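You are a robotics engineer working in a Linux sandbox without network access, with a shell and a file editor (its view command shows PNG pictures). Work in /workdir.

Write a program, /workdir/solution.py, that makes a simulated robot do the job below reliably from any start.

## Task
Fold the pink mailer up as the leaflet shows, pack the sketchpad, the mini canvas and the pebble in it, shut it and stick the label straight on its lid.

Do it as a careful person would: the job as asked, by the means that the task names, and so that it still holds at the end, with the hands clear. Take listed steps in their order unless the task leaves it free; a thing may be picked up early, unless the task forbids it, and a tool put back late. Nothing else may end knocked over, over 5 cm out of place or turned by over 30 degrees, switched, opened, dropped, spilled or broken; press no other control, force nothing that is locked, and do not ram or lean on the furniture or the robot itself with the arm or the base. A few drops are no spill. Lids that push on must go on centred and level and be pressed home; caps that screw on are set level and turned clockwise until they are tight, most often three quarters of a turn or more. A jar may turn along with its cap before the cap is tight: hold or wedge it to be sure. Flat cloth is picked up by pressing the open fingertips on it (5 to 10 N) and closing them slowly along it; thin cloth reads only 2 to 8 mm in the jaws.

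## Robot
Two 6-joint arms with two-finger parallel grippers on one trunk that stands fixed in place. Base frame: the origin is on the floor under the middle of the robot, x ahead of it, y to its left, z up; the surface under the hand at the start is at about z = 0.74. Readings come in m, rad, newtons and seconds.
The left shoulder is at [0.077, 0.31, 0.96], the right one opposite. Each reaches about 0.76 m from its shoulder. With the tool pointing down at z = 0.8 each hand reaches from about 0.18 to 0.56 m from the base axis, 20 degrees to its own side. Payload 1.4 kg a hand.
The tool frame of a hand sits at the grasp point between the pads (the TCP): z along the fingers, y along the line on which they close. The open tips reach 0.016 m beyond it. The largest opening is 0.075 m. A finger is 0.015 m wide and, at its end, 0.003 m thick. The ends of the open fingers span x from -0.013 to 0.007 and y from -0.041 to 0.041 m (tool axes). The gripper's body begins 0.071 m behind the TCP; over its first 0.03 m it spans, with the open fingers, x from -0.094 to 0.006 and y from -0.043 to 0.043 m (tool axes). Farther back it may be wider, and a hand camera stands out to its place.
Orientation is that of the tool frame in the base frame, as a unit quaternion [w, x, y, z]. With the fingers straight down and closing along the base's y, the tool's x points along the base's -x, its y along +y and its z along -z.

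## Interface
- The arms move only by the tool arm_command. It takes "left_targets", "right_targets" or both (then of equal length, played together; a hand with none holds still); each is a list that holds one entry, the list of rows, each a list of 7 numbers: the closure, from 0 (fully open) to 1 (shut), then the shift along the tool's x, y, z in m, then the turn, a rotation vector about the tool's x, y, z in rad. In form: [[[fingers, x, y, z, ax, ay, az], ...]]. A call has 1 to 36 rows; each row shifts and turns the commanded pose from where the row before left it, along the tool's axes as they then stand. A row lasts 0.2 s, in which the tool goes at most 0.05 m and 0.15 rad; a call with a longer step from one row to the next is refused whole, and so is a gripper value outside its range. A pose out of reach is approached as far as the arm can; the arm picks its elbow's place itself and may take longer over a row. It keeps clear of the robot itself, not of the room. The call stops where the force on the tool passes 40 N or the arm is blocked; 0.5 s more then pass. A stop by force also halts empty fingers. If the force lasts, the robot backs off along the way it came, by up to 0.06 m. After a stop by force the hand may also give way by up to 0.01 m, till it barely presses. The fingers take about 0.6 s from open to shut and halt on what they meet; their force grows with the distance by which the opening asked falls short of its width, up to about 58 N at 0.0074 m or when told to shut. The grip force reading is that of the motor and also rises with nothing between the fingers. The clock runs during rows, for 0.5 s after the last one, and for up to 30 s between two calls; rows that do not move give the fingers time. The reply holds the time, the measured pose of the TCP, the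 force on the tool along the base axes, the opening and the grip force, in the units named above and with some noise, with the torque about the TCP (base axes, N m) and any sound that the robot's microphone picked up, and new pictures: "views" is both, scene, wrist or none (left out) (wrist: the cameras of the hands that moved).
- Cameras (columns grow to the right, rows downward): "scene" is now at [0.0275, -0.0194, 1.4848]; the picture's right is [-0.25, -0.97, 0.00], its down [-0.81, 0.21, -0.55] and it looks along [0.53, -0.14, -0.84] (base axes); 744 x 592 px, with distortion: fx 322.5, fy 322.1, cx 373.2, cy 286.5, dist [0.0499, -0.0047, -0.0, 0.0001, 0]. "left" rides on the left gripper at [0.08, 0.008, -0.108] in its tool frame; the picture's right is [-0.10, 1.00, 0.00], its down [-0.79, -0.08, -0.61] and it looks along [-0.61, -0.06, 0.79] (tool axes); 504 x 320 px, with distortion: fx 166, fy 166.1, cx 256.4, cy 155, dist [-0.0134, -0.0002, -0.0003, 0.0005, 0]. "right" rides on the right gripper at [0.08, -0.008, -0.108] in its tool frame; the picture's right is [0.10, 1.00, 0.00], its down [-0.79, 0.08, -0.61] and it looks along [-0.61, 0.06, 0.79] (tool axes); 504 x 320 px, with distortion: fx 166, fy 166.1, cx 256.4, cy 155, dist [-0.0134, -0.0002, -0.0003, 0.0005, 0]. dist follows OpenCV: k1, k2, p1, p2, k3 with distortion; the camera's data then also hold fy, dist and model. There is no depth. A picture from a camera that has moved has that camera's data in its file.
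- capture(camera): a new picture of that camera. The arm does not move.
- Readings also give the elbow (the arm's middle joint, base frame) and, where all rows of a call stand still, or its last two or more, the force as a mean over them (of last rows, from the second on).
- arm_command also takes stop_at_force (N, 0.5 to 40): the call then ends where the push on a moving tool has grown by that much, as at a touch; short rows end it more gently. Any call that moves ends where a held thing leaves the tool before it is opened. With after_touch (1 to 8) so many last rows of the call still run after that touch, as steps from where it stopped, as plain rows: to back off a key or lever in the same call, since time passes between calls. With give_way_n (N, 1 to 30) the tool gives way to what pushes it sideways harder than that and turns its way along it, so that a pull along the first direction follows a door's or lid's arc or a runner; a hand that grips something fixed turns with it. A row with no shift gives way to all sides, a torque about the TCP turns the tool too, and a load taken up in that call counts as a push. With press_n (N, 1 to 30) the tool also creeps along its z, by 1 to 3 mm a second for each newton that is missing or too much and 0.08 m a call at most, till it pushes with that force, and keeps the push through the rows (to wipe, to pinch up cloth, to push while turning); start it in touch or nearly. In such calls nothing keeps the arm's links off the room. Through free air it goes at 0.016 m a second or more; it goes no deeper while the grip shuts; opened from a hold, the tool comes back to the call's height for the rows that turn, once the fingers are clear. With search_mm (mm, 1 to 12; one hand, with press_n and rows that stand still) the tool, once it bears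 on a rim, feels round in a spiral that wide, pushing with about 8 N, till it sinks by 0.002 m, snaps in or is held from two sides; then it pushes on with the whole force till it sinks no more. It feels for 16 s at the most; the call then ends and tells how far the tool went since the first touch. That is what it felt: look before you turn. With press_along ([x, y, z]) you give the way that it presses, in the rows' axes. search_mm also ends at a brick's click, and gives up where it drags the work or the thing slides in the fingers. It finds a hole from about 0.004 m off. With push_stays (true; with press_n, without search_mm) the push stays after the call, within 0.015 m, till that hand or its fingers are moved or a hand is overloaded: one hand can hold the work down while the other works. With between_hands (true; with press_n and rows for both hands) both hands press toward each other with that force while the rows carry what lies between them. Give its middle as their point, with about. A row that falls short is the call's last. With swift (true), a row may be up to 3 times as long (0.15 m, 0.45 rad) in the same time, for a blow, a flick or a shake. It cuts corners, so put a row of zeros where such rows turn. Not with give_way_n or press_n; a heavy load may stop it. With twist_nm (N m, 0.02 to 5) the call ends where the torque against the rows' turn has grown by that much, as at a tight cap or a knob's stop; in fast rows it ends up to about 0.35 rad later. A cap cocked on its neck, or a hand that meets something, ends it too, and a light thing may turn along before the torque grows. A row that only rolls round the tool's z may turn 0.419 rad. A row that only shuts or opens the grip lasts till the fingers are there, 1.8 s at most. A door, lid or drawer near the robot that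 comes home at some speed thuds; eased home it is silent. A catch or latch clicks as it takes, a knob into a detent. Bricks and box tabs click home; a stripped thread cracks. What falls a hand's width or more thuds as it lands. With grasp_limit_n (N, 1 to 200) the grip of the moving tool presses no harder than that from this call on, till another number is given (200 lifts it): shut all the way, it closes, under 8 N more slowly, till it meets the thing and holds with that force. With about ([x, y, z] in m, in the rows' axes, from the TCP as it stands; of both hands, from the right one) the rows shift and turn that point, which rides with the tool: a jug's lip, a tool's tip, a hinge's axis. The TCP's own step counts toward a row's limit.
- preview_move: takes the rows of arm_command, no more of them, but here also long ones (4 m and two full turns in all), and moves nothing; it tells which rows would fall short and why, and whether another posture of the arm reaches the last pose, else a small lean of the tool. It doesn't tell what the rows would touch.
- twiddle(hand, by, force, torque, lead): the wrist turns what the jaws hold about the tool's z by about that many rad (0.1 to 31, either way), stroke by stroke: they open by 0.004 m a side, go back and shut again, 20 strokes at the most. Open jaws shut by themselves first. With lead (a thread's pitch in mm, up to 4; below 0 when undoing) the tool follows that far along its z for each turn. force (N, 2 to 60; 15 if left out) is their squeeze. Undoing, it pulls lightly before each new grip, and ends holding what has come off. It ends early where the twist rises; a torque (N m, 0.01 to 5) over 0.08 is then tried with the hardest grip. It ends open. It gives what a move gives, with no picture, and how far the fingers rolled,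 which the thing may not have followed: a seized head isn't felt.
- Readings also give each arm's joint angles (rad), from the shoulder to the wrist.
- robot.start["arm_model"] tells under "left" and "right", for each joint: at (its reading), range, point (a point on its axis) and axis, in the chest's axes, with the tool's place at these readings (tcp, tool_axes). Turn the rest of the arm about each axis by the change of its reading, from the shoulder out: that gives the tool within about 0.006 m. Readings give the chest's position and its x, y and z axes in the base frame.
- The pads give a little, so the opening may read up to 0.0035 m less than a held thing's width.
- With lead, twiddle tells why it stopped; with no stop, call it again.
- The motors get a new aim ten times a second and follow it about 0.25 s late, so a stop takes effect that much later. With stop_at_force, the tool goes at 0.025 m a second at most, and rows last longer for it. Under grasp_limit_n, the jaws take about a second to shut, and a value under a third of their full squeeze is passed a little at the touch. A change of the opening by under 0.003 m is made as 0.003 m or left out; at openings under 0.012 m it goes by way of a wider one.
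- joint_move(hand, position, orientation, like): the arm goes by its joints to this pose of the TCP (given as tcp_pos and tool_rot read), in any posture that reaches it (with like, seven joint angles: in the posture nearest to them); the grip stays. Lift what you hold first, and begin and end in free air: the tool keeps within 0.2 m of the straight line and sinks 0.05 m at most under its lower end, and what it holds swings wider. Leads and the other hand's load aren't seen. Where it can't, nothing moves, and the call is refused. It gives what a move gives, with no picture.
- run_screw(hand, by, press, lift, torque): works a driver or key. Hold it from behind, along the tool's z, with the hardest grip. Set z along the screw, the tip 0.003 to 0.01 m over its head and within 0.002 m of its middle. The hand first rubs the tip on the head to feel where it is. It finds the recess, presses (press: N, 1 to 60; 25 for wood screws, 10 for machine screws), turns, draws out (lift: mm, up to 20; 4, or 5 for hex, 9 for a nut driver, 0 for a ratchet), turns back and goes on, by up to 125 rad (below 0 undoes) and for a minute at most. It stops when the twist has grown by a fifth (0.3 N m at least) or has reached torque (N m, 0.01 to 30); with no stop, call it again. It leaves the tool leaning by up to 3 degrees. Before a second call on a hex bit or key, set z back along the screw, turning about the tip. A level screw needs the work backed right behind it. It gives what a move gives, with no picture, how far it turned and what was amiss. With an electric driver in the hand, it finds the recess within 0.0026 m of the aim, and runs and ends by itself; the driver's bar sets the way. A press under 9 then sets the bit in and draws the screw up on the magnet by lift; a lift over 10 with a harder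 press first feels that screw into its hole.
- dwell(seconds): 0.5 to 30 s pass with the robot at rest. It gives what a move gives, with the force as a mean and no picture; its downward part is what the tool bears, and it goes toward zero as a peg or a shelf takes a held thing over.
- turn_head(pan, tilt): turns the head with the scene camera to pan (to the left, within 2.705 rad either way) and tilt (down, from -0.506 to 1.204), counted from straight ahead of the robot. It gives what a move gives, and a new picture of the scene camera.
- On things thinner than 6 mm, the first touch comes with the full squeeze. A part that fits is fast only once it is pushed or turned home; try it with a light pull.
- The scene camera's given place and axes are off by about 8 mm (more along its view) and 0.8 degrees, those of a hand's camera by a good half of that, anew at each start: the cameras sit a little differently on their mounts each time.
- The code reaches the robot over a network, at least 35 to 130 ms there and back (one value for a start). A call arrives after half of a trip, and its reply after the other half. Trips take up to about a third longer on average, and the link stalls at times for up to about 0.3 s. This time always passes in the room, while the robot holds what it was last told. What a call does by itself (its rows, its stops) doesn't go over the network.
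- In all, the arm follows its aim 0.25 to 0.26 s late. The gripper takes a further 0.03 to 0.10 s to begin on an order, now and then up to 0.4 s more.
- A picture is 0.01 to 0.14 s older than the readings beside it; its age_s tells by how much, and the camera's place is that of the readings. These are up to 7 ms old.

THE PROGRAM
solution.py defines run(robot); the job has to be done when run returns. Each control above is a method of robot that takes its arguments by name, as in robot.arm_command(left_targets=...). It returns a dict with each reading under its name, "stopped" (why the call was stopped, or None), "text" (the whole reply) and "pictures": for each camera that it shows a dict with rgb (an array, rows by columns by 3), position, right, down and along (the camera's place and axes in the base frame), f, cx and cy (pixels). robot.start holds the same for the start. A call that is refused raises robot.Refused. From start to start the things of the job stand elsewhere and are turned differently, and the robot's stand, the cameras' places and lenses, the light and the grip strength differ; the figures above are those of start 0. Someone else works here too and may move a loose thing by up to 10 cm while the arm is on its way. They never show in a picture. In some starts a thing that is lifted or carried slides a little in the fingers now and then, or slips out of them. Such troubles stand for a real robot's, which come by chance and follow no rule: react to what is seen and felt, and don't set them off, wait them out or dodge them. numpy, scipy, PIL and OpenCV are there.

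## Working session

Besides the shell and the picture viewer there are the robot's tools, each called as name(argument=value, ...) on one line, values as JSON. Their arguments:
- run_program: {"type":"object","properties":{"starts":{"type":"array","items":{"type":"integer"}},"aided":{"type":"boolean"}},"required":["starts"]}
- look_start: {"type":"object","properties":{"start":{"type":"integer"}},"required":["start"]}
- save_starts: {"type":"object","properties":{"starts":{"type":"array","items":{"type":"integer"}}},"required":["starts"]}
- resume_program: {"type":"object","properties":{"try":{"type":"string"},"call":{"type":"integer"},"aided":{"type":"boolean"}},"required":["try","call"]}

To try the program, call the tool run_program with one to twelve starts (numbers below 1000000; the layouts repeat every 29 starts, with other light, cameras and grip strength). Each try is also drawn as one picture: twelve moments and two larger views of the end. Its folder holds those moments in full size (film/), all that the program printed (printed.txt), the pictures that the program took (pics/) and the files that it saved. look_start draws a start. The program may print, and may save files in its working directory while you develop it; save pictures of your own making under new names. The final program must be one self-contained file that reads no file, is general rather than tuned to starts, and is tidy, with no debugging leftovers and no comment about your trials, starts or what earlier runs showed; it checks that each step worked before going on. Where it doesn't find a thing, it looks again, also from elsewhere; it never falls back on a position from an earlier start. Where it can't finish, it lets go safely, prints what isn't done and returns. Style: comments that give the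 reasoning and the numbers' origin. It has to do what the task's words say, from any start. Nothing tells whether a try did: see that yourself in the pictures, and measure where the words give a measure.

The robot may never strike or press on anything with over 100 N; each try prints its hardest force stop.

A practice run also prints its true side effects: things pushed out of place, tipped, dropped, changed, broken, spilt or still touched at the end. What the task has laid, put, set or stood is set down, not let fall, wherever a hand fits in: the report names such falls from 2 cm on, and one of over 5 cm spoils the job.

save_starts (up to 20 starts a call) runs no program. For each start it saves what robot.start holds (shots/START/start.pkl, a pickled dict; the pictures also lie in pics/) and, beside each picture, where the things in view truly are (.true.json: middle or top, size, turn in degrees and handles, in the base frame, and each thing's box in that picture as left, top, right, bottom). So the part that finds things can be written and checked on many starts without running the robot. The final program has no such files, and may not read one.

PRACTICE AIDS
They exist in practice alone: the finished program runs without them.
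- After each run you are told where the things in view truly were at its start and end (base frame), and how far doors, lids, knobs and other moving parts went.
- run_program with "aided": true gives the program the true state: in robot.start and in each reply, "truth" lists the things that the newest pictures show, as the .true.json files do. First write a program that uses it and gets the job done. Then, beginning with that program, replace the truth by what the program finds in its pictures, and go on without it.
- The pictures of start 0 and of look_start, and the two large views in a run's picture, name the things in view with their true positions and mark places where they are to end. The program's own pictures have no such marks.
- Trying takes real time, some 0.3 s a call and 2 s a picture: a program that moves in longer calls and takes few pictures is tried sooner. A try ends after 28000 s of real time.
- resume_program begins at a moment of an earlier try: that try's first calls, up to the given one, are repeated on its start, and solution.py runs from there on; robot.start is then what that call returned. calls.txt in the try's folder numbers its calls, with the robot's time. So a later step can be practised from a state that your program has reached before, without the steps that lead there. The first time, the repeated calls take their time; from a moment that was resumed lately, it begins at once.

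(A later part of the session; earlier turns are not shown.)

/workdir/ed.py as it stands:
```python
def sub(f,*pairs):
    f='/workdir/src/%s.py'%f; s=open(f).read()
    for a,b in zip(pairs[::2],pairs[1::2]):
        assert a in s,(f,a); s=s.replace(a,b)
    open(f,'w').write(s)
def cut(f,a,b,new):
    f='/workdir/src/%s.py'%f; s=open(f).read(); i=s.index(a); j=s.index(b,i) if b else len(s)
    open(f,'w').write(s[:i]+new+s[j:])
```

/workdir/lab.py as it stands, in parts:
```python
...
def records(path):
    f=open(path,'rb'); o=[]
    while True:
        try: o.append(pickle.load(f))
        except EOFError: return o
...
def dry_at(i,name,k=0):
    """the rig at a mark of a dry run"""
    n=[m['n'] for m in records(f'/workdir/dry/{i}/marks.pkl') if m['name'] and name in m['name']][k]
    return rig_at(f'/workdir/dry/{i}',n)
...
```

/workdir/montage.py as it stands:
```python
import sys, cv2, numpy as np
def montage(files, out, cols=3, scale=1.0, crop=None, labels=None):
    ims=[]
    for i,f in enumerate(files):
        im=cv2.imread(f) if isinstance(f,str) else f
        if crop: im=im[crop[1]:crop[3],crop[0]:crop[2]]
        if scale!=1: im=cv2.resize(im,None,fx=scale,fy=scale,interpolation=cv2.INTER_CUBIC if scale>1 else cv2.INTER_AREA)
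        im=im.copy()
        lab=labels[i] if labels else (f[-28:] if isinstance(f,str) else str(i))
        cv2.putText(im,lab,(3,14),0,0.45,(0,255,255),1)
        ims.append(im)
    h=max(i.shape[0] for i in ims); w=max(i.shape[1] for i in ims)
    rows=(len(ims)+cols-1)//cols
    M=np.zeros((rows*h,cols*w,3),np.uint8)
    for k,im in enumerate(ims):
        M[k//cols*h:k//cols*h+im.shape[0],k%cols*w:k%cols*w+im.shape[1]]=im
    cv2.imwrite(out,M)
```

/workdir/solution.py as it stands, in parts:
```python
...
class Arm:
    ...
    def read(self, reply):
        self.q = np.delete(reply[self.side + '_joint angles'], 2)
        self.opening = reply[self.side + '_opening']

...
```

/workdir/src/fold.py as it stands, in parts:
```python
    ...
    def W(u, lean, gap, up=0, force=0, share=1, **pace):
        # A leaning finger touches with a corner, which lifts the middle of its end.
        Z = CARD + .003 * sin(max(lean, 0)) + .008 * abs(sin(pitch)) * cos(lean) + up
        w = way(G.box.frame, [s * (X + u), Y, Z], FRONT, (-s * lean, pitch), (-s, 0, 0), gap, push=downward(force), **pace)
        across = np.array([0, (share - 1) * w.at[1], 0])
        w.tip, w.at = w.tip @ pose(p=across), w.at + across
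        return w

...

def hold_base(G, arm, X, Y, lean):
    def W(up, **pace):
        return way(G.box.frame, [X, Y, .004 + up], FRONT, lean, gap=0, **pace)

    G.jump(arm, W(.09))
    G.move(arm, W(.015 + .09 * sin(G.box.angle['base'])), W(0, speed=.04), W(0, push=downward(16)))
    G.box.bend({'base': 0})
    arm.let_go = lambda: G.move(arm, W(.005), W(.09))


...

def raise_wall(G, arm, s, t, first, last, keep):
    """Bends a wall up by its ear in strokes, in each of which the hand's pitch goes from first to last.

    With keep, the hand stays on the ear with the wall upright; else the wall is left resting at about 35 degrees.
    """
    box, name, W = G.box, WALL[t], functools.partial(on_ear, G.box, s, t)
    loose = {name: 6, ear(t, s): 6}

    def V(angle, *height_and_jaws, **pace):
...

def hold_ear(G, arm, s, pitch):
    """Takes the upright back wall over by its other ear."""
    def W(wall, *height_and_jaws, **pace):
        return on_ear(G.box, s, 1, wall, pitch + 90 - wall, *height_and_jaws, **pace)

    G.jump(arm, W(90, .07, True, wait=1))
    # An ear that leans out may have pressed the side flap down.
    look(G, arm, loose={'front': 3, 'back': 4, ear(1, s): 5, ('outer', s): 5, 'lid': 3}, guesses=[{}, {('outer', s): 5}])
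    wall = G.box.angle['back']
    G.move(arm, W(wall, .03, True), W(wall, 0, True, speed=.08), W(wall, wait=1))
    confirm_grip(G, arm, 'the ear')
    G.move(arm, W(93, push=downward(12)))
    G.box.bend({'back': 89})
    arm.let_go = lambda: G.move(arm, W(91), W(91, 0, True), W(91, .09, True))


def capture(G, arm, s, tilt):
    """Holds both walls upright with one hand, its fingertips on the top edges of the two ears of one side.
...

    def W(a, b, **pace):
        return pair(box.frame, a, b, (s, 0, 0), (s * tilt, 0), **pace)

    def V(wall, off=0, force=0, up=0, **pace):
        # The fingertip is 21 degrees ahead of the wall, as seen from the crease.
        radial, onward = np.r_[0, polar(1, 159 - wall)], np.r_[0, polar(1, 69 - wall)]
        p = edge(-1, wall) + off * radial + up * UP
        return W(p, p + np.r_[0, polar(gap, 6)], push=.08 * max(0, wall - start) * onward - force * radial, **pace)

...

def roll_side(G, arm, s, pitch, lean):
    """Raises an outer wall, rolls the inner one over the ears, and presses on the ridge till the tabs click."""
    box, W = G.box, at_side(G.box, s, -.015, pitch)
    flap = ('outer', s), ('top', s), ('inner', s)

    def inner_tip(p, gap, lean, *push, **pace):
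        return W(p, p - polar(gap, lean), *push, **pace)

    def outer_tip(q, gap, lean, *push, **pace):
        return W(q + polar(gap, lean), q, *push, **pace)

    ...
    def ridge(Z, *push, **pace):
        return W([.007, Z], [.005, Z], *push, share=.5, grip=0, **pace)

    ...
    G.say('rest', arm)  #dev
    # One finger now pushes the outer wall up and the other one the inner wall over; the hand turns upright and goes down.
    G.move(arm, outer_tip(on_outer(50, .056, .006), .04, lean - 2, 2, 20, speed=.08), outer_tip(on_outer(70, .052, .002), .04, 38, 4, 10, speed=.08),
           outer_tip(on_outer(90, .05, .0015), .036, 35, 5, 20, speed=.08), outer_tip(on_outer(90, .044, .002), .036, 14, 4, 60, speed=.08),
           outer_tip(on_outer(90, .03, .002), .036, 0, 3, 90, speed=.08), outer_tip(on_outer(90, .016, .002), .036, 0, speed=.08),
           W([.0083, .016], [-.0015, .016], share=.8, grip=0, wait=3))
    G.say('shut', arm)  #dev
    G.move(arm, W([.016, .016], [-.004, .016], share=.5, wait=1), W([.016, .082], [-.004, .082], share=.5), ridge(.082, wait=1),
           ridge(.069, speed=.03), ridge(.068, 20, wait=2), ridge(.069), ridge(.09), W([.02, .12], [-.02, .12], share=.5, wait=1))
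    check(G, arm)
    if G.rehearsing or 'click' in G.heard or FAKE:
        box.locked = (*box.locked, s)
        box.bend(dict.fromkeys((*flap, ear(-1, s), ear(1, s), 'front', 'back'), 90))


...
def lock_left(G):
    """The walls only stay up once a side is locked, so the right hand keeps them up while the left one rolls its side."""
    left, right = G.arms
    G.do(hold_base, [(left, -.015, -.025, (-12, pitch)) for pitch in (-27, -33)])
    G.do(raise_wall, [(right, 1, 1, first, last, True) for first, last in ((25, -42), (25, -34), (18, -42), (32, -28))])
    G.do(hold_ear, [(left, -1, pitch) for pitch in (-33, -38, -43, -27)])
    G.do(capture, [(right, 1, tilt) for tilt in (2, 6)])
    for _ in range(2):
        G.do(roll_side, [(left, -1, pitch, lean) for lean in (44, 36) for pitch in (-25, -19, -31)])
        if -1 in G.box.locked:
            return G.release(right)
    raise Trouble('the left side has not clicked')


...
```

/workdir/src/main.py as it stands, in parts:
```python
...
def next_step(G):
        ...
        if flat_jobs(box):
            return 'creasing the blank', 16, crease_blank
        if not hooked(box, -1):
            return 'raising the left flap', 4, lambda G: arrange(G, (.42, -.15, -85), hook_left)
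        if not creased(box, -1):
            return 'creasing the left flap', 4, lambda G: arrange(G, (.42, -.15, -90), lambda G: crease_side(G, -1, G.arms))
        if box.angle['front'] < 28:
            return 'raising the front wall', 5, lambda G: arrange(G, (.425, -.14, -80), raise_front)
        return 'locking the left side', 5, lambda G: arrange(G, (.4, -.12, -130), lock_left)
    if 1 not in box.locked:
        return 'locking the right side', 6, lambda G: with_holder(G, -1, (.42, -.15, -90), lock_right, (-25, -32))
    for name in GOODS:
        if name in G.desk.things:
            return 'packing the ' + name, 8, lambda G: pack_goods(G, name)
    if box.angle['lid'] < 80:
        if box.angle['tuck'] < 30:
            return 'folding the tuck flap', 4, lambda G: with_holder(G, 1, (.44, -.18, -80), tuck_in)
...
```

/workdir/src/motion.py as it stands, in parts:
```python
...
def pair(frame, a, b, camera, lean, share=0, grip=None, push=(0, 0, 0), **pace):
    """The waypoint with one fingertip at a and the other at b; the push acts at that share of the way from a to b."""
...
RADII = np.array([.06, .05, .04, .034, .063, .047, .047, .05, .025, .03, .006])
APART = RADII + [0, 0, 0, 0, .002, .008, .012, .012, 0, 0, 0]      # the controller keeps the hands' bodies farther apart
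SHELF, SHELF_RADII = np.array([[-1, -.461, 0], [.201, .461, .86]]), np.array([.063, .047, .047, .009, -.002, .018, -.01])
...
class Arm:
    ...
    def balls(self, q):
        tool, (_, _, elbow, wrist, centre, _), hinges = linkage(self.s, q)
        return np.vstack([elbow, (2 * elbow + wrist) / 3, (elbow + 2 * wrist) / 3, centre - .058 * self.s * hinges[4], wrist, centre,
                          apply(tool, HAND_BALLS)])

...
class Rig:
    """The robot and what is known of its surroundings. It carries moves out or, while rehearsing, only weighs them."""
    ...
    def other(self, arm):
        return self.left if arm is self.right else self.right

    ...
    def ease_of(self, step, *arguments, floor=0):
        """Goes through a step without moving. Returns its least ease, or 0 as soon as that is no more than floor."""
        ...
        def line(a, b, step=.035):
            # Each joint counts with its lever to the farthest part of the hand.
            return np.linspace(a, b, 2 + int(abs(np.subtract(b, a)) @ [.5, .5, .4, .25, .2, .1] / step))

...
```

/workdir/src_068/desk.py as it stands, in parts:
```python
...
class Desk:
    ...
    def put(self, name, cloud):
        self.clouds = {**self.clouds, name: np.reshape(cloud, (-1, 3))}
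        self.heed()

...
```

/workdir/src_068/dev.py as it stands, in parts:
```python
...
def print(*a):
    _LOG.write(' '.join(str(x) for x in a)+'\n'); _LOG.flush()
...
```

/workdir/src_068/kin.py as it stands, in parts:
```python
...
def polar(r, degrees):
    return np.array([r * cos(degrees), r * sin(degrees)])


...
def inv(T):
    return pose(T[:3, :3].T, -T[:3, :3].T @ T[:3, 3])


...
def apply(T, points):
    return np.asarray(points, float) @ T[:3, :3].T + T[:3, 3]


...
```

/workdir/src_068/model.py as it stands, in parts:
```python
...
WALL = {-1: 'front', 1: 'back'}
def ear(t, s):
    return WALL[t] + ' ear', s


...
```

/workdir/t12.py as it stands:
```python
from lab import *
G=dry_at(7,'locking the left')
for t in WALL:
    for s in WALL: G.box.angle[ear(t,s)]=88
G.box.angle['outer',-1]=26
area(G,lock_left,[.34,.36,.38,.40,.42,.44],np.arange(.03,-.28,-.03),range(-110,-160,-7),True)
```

```bash
cd /workdir && cat > t13.py <<'E'
from lab import *
import traceback
G=dry_at(7,'locking the left')
for t in WALL:
    for s in WALL: G.box.angle[ear(t,s)]=88
G.box.angle['outer',-1]=26
G.desk.clouds={}; G.desk.put('x',[(2,2,2)])
log={}
old=Rig.arms_gap
def gap(G,arm,balls):
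    o=G.other(arm); D=cdist(balls,o.balls(o.q_aim))-APART[:,None]-APART; st=[f for f in traceback.extract_stack() if f.name in('hold_base','raise_wall','hold_ear','capture','roll_side')]
    k=st[-1].name if st else '?'
    if D.min()<log.get(k,(1,))[0]: log[k]=(D.min(),np.unravel_index(D.argmin(),D.shape),st and st[-1].line[:50],np.round(apply(inv(G.box.frame),arm.aim.tip[:3,3])*1000))
    return old(G,arm,balls)
Rig.arms_gap=gap
def seq(G,tilt,p):
    G.floor=-99
    hold_base(G,G.left,-.015,-.025,(-12,-27)); raise_wall(G,G.right,1,1,25,-42,True); hold_ear(G,G.left,-1,-33); capture(G,G.right,1,tilt); roll_side(G,G.left,-1,p,44)
for pl in ((.4,-.09,-131),(.4,-.15,-138)):
  for tilt,p in ((2,-25),(6,-25),(2,-31)):
    G.box.place=np.array(pl); log.clear(); G.ease_of(seq,tilt,p); print(pl,tilt,p)
    for k,v in log.items():
        if v[0]<.02: print('  ',k,'%.0f'%(v[0]*1000),[int(x) for x in v[1]],*v[2:])
E
python3 t13.py
```

```text
(0.4, -0.09, -131) 2 -25
   raise_wall 14 [3, 5]  [91. 54. 52.]
   capture -13 [3, 4]  [ 91. -99.  98.]
   roll_side 3 [7, 3]  [-87. -15.  90.]
(0.4, -0.09, -131) 6 -25
   raise_wall 14 [3, 5]  [91. 54. 52.]
   capture -1 [3, 4]  [ 91. -99.  98.]
   roll_side 16 [7, 7]  [-59. -15.  31.]
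(0.4, -0.09, -131) 2 -31
   raise_wall 14 [3, 5]  [91. 54. 52.]
   capture -13 [3, 4]  [ 91. -99.  98.]
   roll_side 8 [7, 3]  [-87. -15.  90.]
(0.4, -0.15, -138) 2 -25
   raise_wall 15 [3, 5]  [91. 54. 52.]
   capture -15 [3, 4]  [ 91. -99.  98.]
   roll_side 4 [7, 3]  [-87. -15.  90.]
(0.4, -0.15, -138) 6 -25
   raise_wall 15 [3, 5]  [91. 54. 52.]
   capture -3 [3, 4]  [ 91. -99.  98.]
   roll_side 16 [7, 7]  [-59. -15.  31.]
(0.4, -0.15, -138) 2 -31
   raise_wall 15 [3, 5]  [91. 54. 52.]
   capture -15 [3, 4]  [ 91. -99.  98.]
   roll_side 9 [7, 3]  [-87. -15.  90.]
```

```bash
cd /workdir && cat > t13.py <<'E'
from lab import *
G=dry_at(7,'locking the left'); o=[]
for run in sorted(glob.glob('runs/0[3456][0-9]_*')):
    if not os.path.exists(run+'/rec.pkl'): continue
    for i,r in enumerate(records(run+'/rec.pkl')):
        d=r[-1]
        if 'left_joint angles' not in d or 'right_joint angles' not in d: continue
        b=[a.balls(np.delete(d[a.side+'_joint angles'],2)) for a in G.arms]
        D=cdist(*b)-APART[:,None]-APART; M=D.copy(); M[:3,:3]=M[4:,4:]=M[:3,4:]=M[4:,:3]=9
        bad='other arm' in d['text']
        if M.min()<.012 or bad: o.append((M.min(),run[5:],i,[int(x) for x in np.unravel_index(M.argmin(),M.shape)],'%.0f'%(D.min()*1000),[int(x) for x in np.unravel_index(D.argmin(),D.shape)],'REFUSED'*bad))
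seen=set()
for x in sorted(o):
    if (x[1],x[-1]) not in seen: seen.add((x[1],x[-1])); print('%.0f'%(x[0]*1000),*x[1:])
E
python3 t13.py | head -20
```

```text
-5 067_start7 157 [6, 3] -5 [6, 3] REFUSED
-5 067_start16 193 [6, 3] -5 [6, 3] REFUSED
-1 067_start13 276 [7, 3] -1 [7, 3] 
1 067_start16 297 [7, 3] 1 [7, 3] 
2 030_start7 39 [3, 4] 2 [3, 4] 
7 032_start7 14 [3, 7] 7 [3, 7] 
9 068_start7 151 [3, 3] 4 [7, 7] 
12 038_start7 15 [4, 3] 12 [4, 3] 
12 049_start7 26 [3, 3] 0 [7, 7] 
13 047_start7 15 [3, 3] 3 [7, 7] REFUSED
20 041_start7 12 [3, 3] 9 [7, 7] REFUSED
50 067_start4 134 [3, 1] 50 [3, 1] REFUSED
```

```bash
cd /workdir && cat > e.py <<'E'
from ed import *
sub('motion',"APART = RADII + [0, 0, 0, 0, .002,","APART = RADII + [0, 0, 0, 0, -.006,")
sub('fold','''    def W(a, b, **pace):
        return pair(box.frame, a, b, (s, 0, 0), (s * tilt, 0), **pace)
''','''    def W(a, b, wall=92, **pace):
        # The hand leans away from the other one at first, but not at the end, where its wrist would ride up on the lid.
        return pair(box.frame, a, b, (s, 0, 0), (s * np.interp(wall, (45, 80), (12, tilt)), 0), **pace)
''',"polar(gap, 6)], push","polar(gap, 6)], wall, push",
"return W([.007, Z], [.005, Z], *push, share=.5, grip=0, **pace)","return outer_tip((.005, Z), .002, 8, *push, share=.5, grip=0, **pace)",
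"W([.02, .12], [-.02, .12], share=.5, wait=1))\n    check","outer_tip((-.025, .115), .04, 10, share=.5, wait=1))\n    check",
"for tilt in (2, 6)]","for tilt in (3, 6)]")
E
python3 e.py; ./mk.py; time python3 t12.py
```

```text
built 2504
yaw x=0.34      x=0.36      x=0.38      x=0.40      x=0.42      x=0.44      y 0.03 -0.27
-110 ttttttttttt ttttttttttt 011221mmmmm rrj3200mmjr rrrrrrrrrrr rrrrrrrrrrr
-117 ttttttttttt tttttttjjjt 33333320mmm 3333331mmmr r033321mmrr rrrrrrrrrrr
-124 ttttttttttt 33322100tjj 3233333210r 3333333210r 1233333200r 133333320rr
-131 ttttttttttt 42322110ttt 4232333331r 5233333431r 232344443rr 23344431rrr
-138 ttttttttttt 4523332210r 455333443rr 45233240rrr 45231rrrrrr rrrrrrrrrrr
-145 ttttttttttt j355233rrrr 33442rrrrrr rrrrrrrrrrr rrrrrrrrrrr arrrrrrrrrr
-152 jjjtttttttt jjjjrrrrrrr jjjrrrrrrrr jjrrrrrrrrr jaarrrrrrrr aaarrrrrrrr
-159 jjjjjjrrrrr jjjjjjrrrrr jjjjjrrrrrr jjjjarrrrrr jjjjrrrrrrr jjjarrrrrrr
real	0m43.117s
user	0m43.217s
sys	0m0.064s
```

```bash
cd /workdir && cat dryall.sh; time ./dryall.sh
```

```text
#!/bin/bash
# dryall.sh [starts]: dry runs, one line each
cd /workdir; S=${@:-$(seq 0 19)}
echo $S | tr ' ' '\n' | xargs -P2 -I{} sh -c 'OMP_NUM_THREADS=1 OPENBLAS_NUM_THREADS=1 timeout 500 python3 dry.py {}'
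for i in $S; do echo "$i: $(grep '^==' dry/$i/log.txt | tail -1 | cut -d'|' -f2 | cut -d'[' -f1) drags $(grep -c '^> drag\|^> carry' dry/$i/log.txt) routes $(grep -c ^ROUTE dry/$i/log.txt) minease $(grep -o 'ease [0-9.]* .*' dry/$i/log.txt | sort | head -1 | cut -c6-) | $(grep -v '^ \.\|^>\|^==\|^ROUTE' dry/$i/log.txt | tail -2 | tr '\n' ';' | cut -c1-130)"; done
0:  call 253 t 688 real 32  drags 6 routes 1 minease 0.24 a joint ends  | done;
1:  call 250 t 692 real 30  drags 6 routes 1 minease 0.24 a joint ends  | done;
2:  call 248 t 684 real 45  drags 5 routes 1 minease 0.14 the mailer  | done;
3:  call 264 t 724 real 59  drags 7 routes 1 minease 0.47 the card meets things  | done;
4:  call 229 t 646 real 51  drags 7 routes 0 minease 0.00 other things SLACK | locking the left side: no room to roll side: other things;not done: stuck at locking the left side;
5:  call 256 t 709 real 30  drags 6 routes 1 minease 0.24 a joint ends  | done;
6:  call 248 t 696 real 34  drags 3 routes 2 minease 0.21 other things  | done;
7:  call 239 t 668 real 20  drags 4 routes 2 minease 0.31 the other arm  | done;
8:  call 251 t 700 real 26  drags 6 routes 2 minease 0.31 the other arm  | done;
9:  call 258 t 700 real 29  drags 7 routes 1 minease 0.24 a joint ends  | done;
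10:  call 253 t 699 real 37  drags 6 routes 1 minease 0.19 the card meets things  | done;
11:  call 253 t 689 real 26  drags 6 routes 1 minease 0.24 a joint ends  | done;
12:  call 248 t 691 real 24  drags 5 routes 1 minease 0.24 a joint ends  | done;
13:  call 234 t 644 real 41  drags 4 routes 2 minease 0.33 the table's edge  | done;
14:  call 261 t 705 real 25  drags 7 routes 1 minease 0.24 a joint ends  | done;
15:  call 239 t 667 real 107  drags 7 routes 1 minease 0.00 a joint ends SLACK | laying the label: no room to lay somehow: out of reach;not done: stuck at laying the label;
16:  call 260 t 718 real 52  drags 8 routes 1 minease 0.43 the lid  | done;
17:  call 244 t 669 real 47  drags 5 routes 1 minease 0.33 the card meets things  | done;
18:  call 250 t 698 real 28  drags 5 routes 1 minease 0.24 a joint ends  | done;
19:  call 253 t 699 real 52  drags 6 routes 1 minease 0.15 out of reach  | done;
real	6m57.236s
user	13m19.563s
sys	0m1.819s
```

```bash
cd /workdir && ./mk.py lost=4 && python3 -c "import ast;ast.parse(open('solution.py').read())" && grep -n "^> \|^==" dry/7/log.txt | cut -c1-110 | sed -n 1,70p; ls runs | tail -2
```

```text
built 2505
1:== looking round | call 0 t 0 real 0 [450 -150 -90]
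4:> overview L 0.369 -0.096 25 
6:> overview R 0.429 -0.196 0 ease 0.97 a joint ends 
10:== creasing the blank | call 8 t 28 real 0 [429 -146 -77]
11:> lift_flap R 1 0 
18:== creasing the blank | call 14 t 43 real 0 [429 -146 -77]
19:> lift_flap R -1 -8 
26:== creasing the blank | call 20 t 57 real 0 [429 -146 -77]
27:> raise_ear R 1 1 -16 
38:== creasing the blank | call 30 t 88 real 1 [429 -146 -77]
39:> raise_ear R 1 -1 0 
50:== creasing the blank | call 40 t 117 real 1 [429 -146 -77]
51:> raise_ear R -1 1 -16 
62:== creasing the blank | call 50 t 149 real 1 [429 -146 -77]
63:> raise_ear R -1 -1 0 
74:== raising the left flap | call 60 t 179 real 1 [429 -146 -77]
75:> bring_there (0.429 -0.146 -77) 
76:> hold_base R 0.04 0 (15 0) 
79:> hook_flap L -1 0 
83:== creasing the left flap | call 65 t 199 real 1 [429 -146 -77]
84:> bring_there (0.429 -0.146 -77) 
85:> crease_top L -1 -22 26 
93:== raising the front wall | call 72 t 215 real 1 [429 -146 -77]
94:> bring_there (0.405 -0.23 -71) ease 0.97 a joint ends 
95:> drag R 1 1 -8 (0.405 -0.23 -71) 
102:> raise_wall R 1 -1 -25 25 0 
115:== locking the left side | call 90 t 259 real 5 [402 -231 -71]
116:> bring_there (0.4 -0.12 -139) ease 0.35 the table's edge 
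117:> drag R 1 1 -8 (0.4 -0.12 -139) ease 0.80 the table's edge 
123:> hold_base L -0.015 -0.025 (-12 -27) 
127:> raise_wall R 1 1 25 -42 1 ease 0.31 the other arm 
137:> hold_ear L -1 -33 
141:> capture R 1 3 ease 0.54 the other arm 
146:> roll_side L -1 -31 36 ease 0.49 out of reach 
153:== locking the right side | call 120 t 353 real 11 [400 -117 -139]
154:> hold_there -25 (0.42 -0.15 -90) ease 0.95 the other arm 
162:> hook_flap R 1 -16 
165:> crease_top R 1 -22 32 
172:> roll_side R 1 -22 44 
177:== packing the sketchpad | call 138 t 406 real 12 [416 -151 -89]
178:> bring_there (0.405 -0.08 -125) 
179:> carry L -1 -30 (0.405 -0.08 -125) 
187:> pack L sketchpad 0 30 ease 0.80 other things 
199:== packing the mini canvas | call 156 t 438 real 13 [405 -74 -125]
200:> pack L mini canvas 90 35 
212:== packing the pebble | call 167 t 461 real 13 [405 -74 -125]
213:> pack L pebble 120 17 
225:== folding the tuck flap | call 178 t 482 real 14 [405 -74 -125]
226:> hold_there -35 (0.44 -0.18 -80) ease 0.98 a joint ends 
233:> fold_tuck L -1 0 115 ease 0.98 a joint ends 
234:> from_there 45 0.04 
242:== folding the wings | call 191 t 521 real 14 [440 -186 -80]
243:> hold_there -35 (0.395 -0.08 -81) ease 1.00 a joint ends 
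247:> fold_wing L -1 40 20 
252:== folding the wings | call 198 t 546 real 15 [388 -79 -82]
253:> hold_there -35 (0.385 -0.1 -103) ease 0.59 the lid 
261:> fold_wing R 1 40 12 
265:== shutting the lid | call 208 t 577 real 16 [384 -96 -103]
267:> bring_there (0.41 -0.11 -132) 
268:> carry L -1 -38 (0.41 -0.11 -132) 
275:> shut_lid R 0 25 
282:== laying the label | call 221 t 611 real 19 [409 -105 -132]
283:> lay_somehow -15 -1 
290:> lay L -15 -1 0 27 
298:== pressing the label on | call 234 t 647 real 20 [409 -105 -132]
299:> smooth R 
305:== None | call 239 t 668 real 20 [409 -105 -132]
068_start8
068_start9
```

```bash
cd /workdir; ls; wc -l src/*.py solution.py; ls runs | tail -8; cat lg.sh
```

```text
__pycache__
an1.py
an2.py
an3.py
an4.py
avg.npy
cams.pkl
chart.png
coll.pkl
d.sh
dry
dry.py
dryall.sh
e.py
ed.py
exp.py
exp_030.py
exp_051.py
f10.py
f11.py
f2.py
f3.py
f4.py
f5.py
f6.py
f7.py
f8.py
f9.py
feas.py
fits.pkl
gen_prev.py
lab.py
last.py
lg.sh
log.txt
m1.png
m2.png
marks.pkl
mk.py
montage.py
pics
prev.pkl
prev_data.py
rec.pkl
runs
shots
solution.py
src
src_050
src_064
src_067
src_068
start0
t1.py
t10.py
t11.py
t12.py
t13.py
t2.py
t3.py
t4.py
t5.py
t6.py
t7.py
t8.py
t9.py
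topview.py
trace.pkl
vis.py
   235 src/desk.py
   118 src/dev.py
   363 src/fold.py
   166 src/kin.py
   145 src/label.py
    96 src/main.py
   129 src/model.py
   434 src/motion.py
   156 src/pack.py
   191 src/place.py
   136 src/shut.py
   335 src/sight.py
  2505 solution.py
  5009 total
067_start4
067_start7
068_start13
068_start16
068_start5
068_start7
068_start8
068_start9
#!/bin/bash
# lg.sh [N]: the newest run's log without the per-move lines; lg.sh A B: per-move lines of calls A..B
cd /workdir; r=${R:-$(ls -d runs/*|tail -1)}
if [ $# = 2 ]; then awk -v a=$1 -v b=$2 '/^ \./{n=substr($1,2)+0} n>=a&&n<=b' $r/log.txt | cut -c1-${W:-130}
else grep -v '^ \.' $r/log.txt | cut -c1-${W:-150} | tail -n ${1:-200}; fi
```

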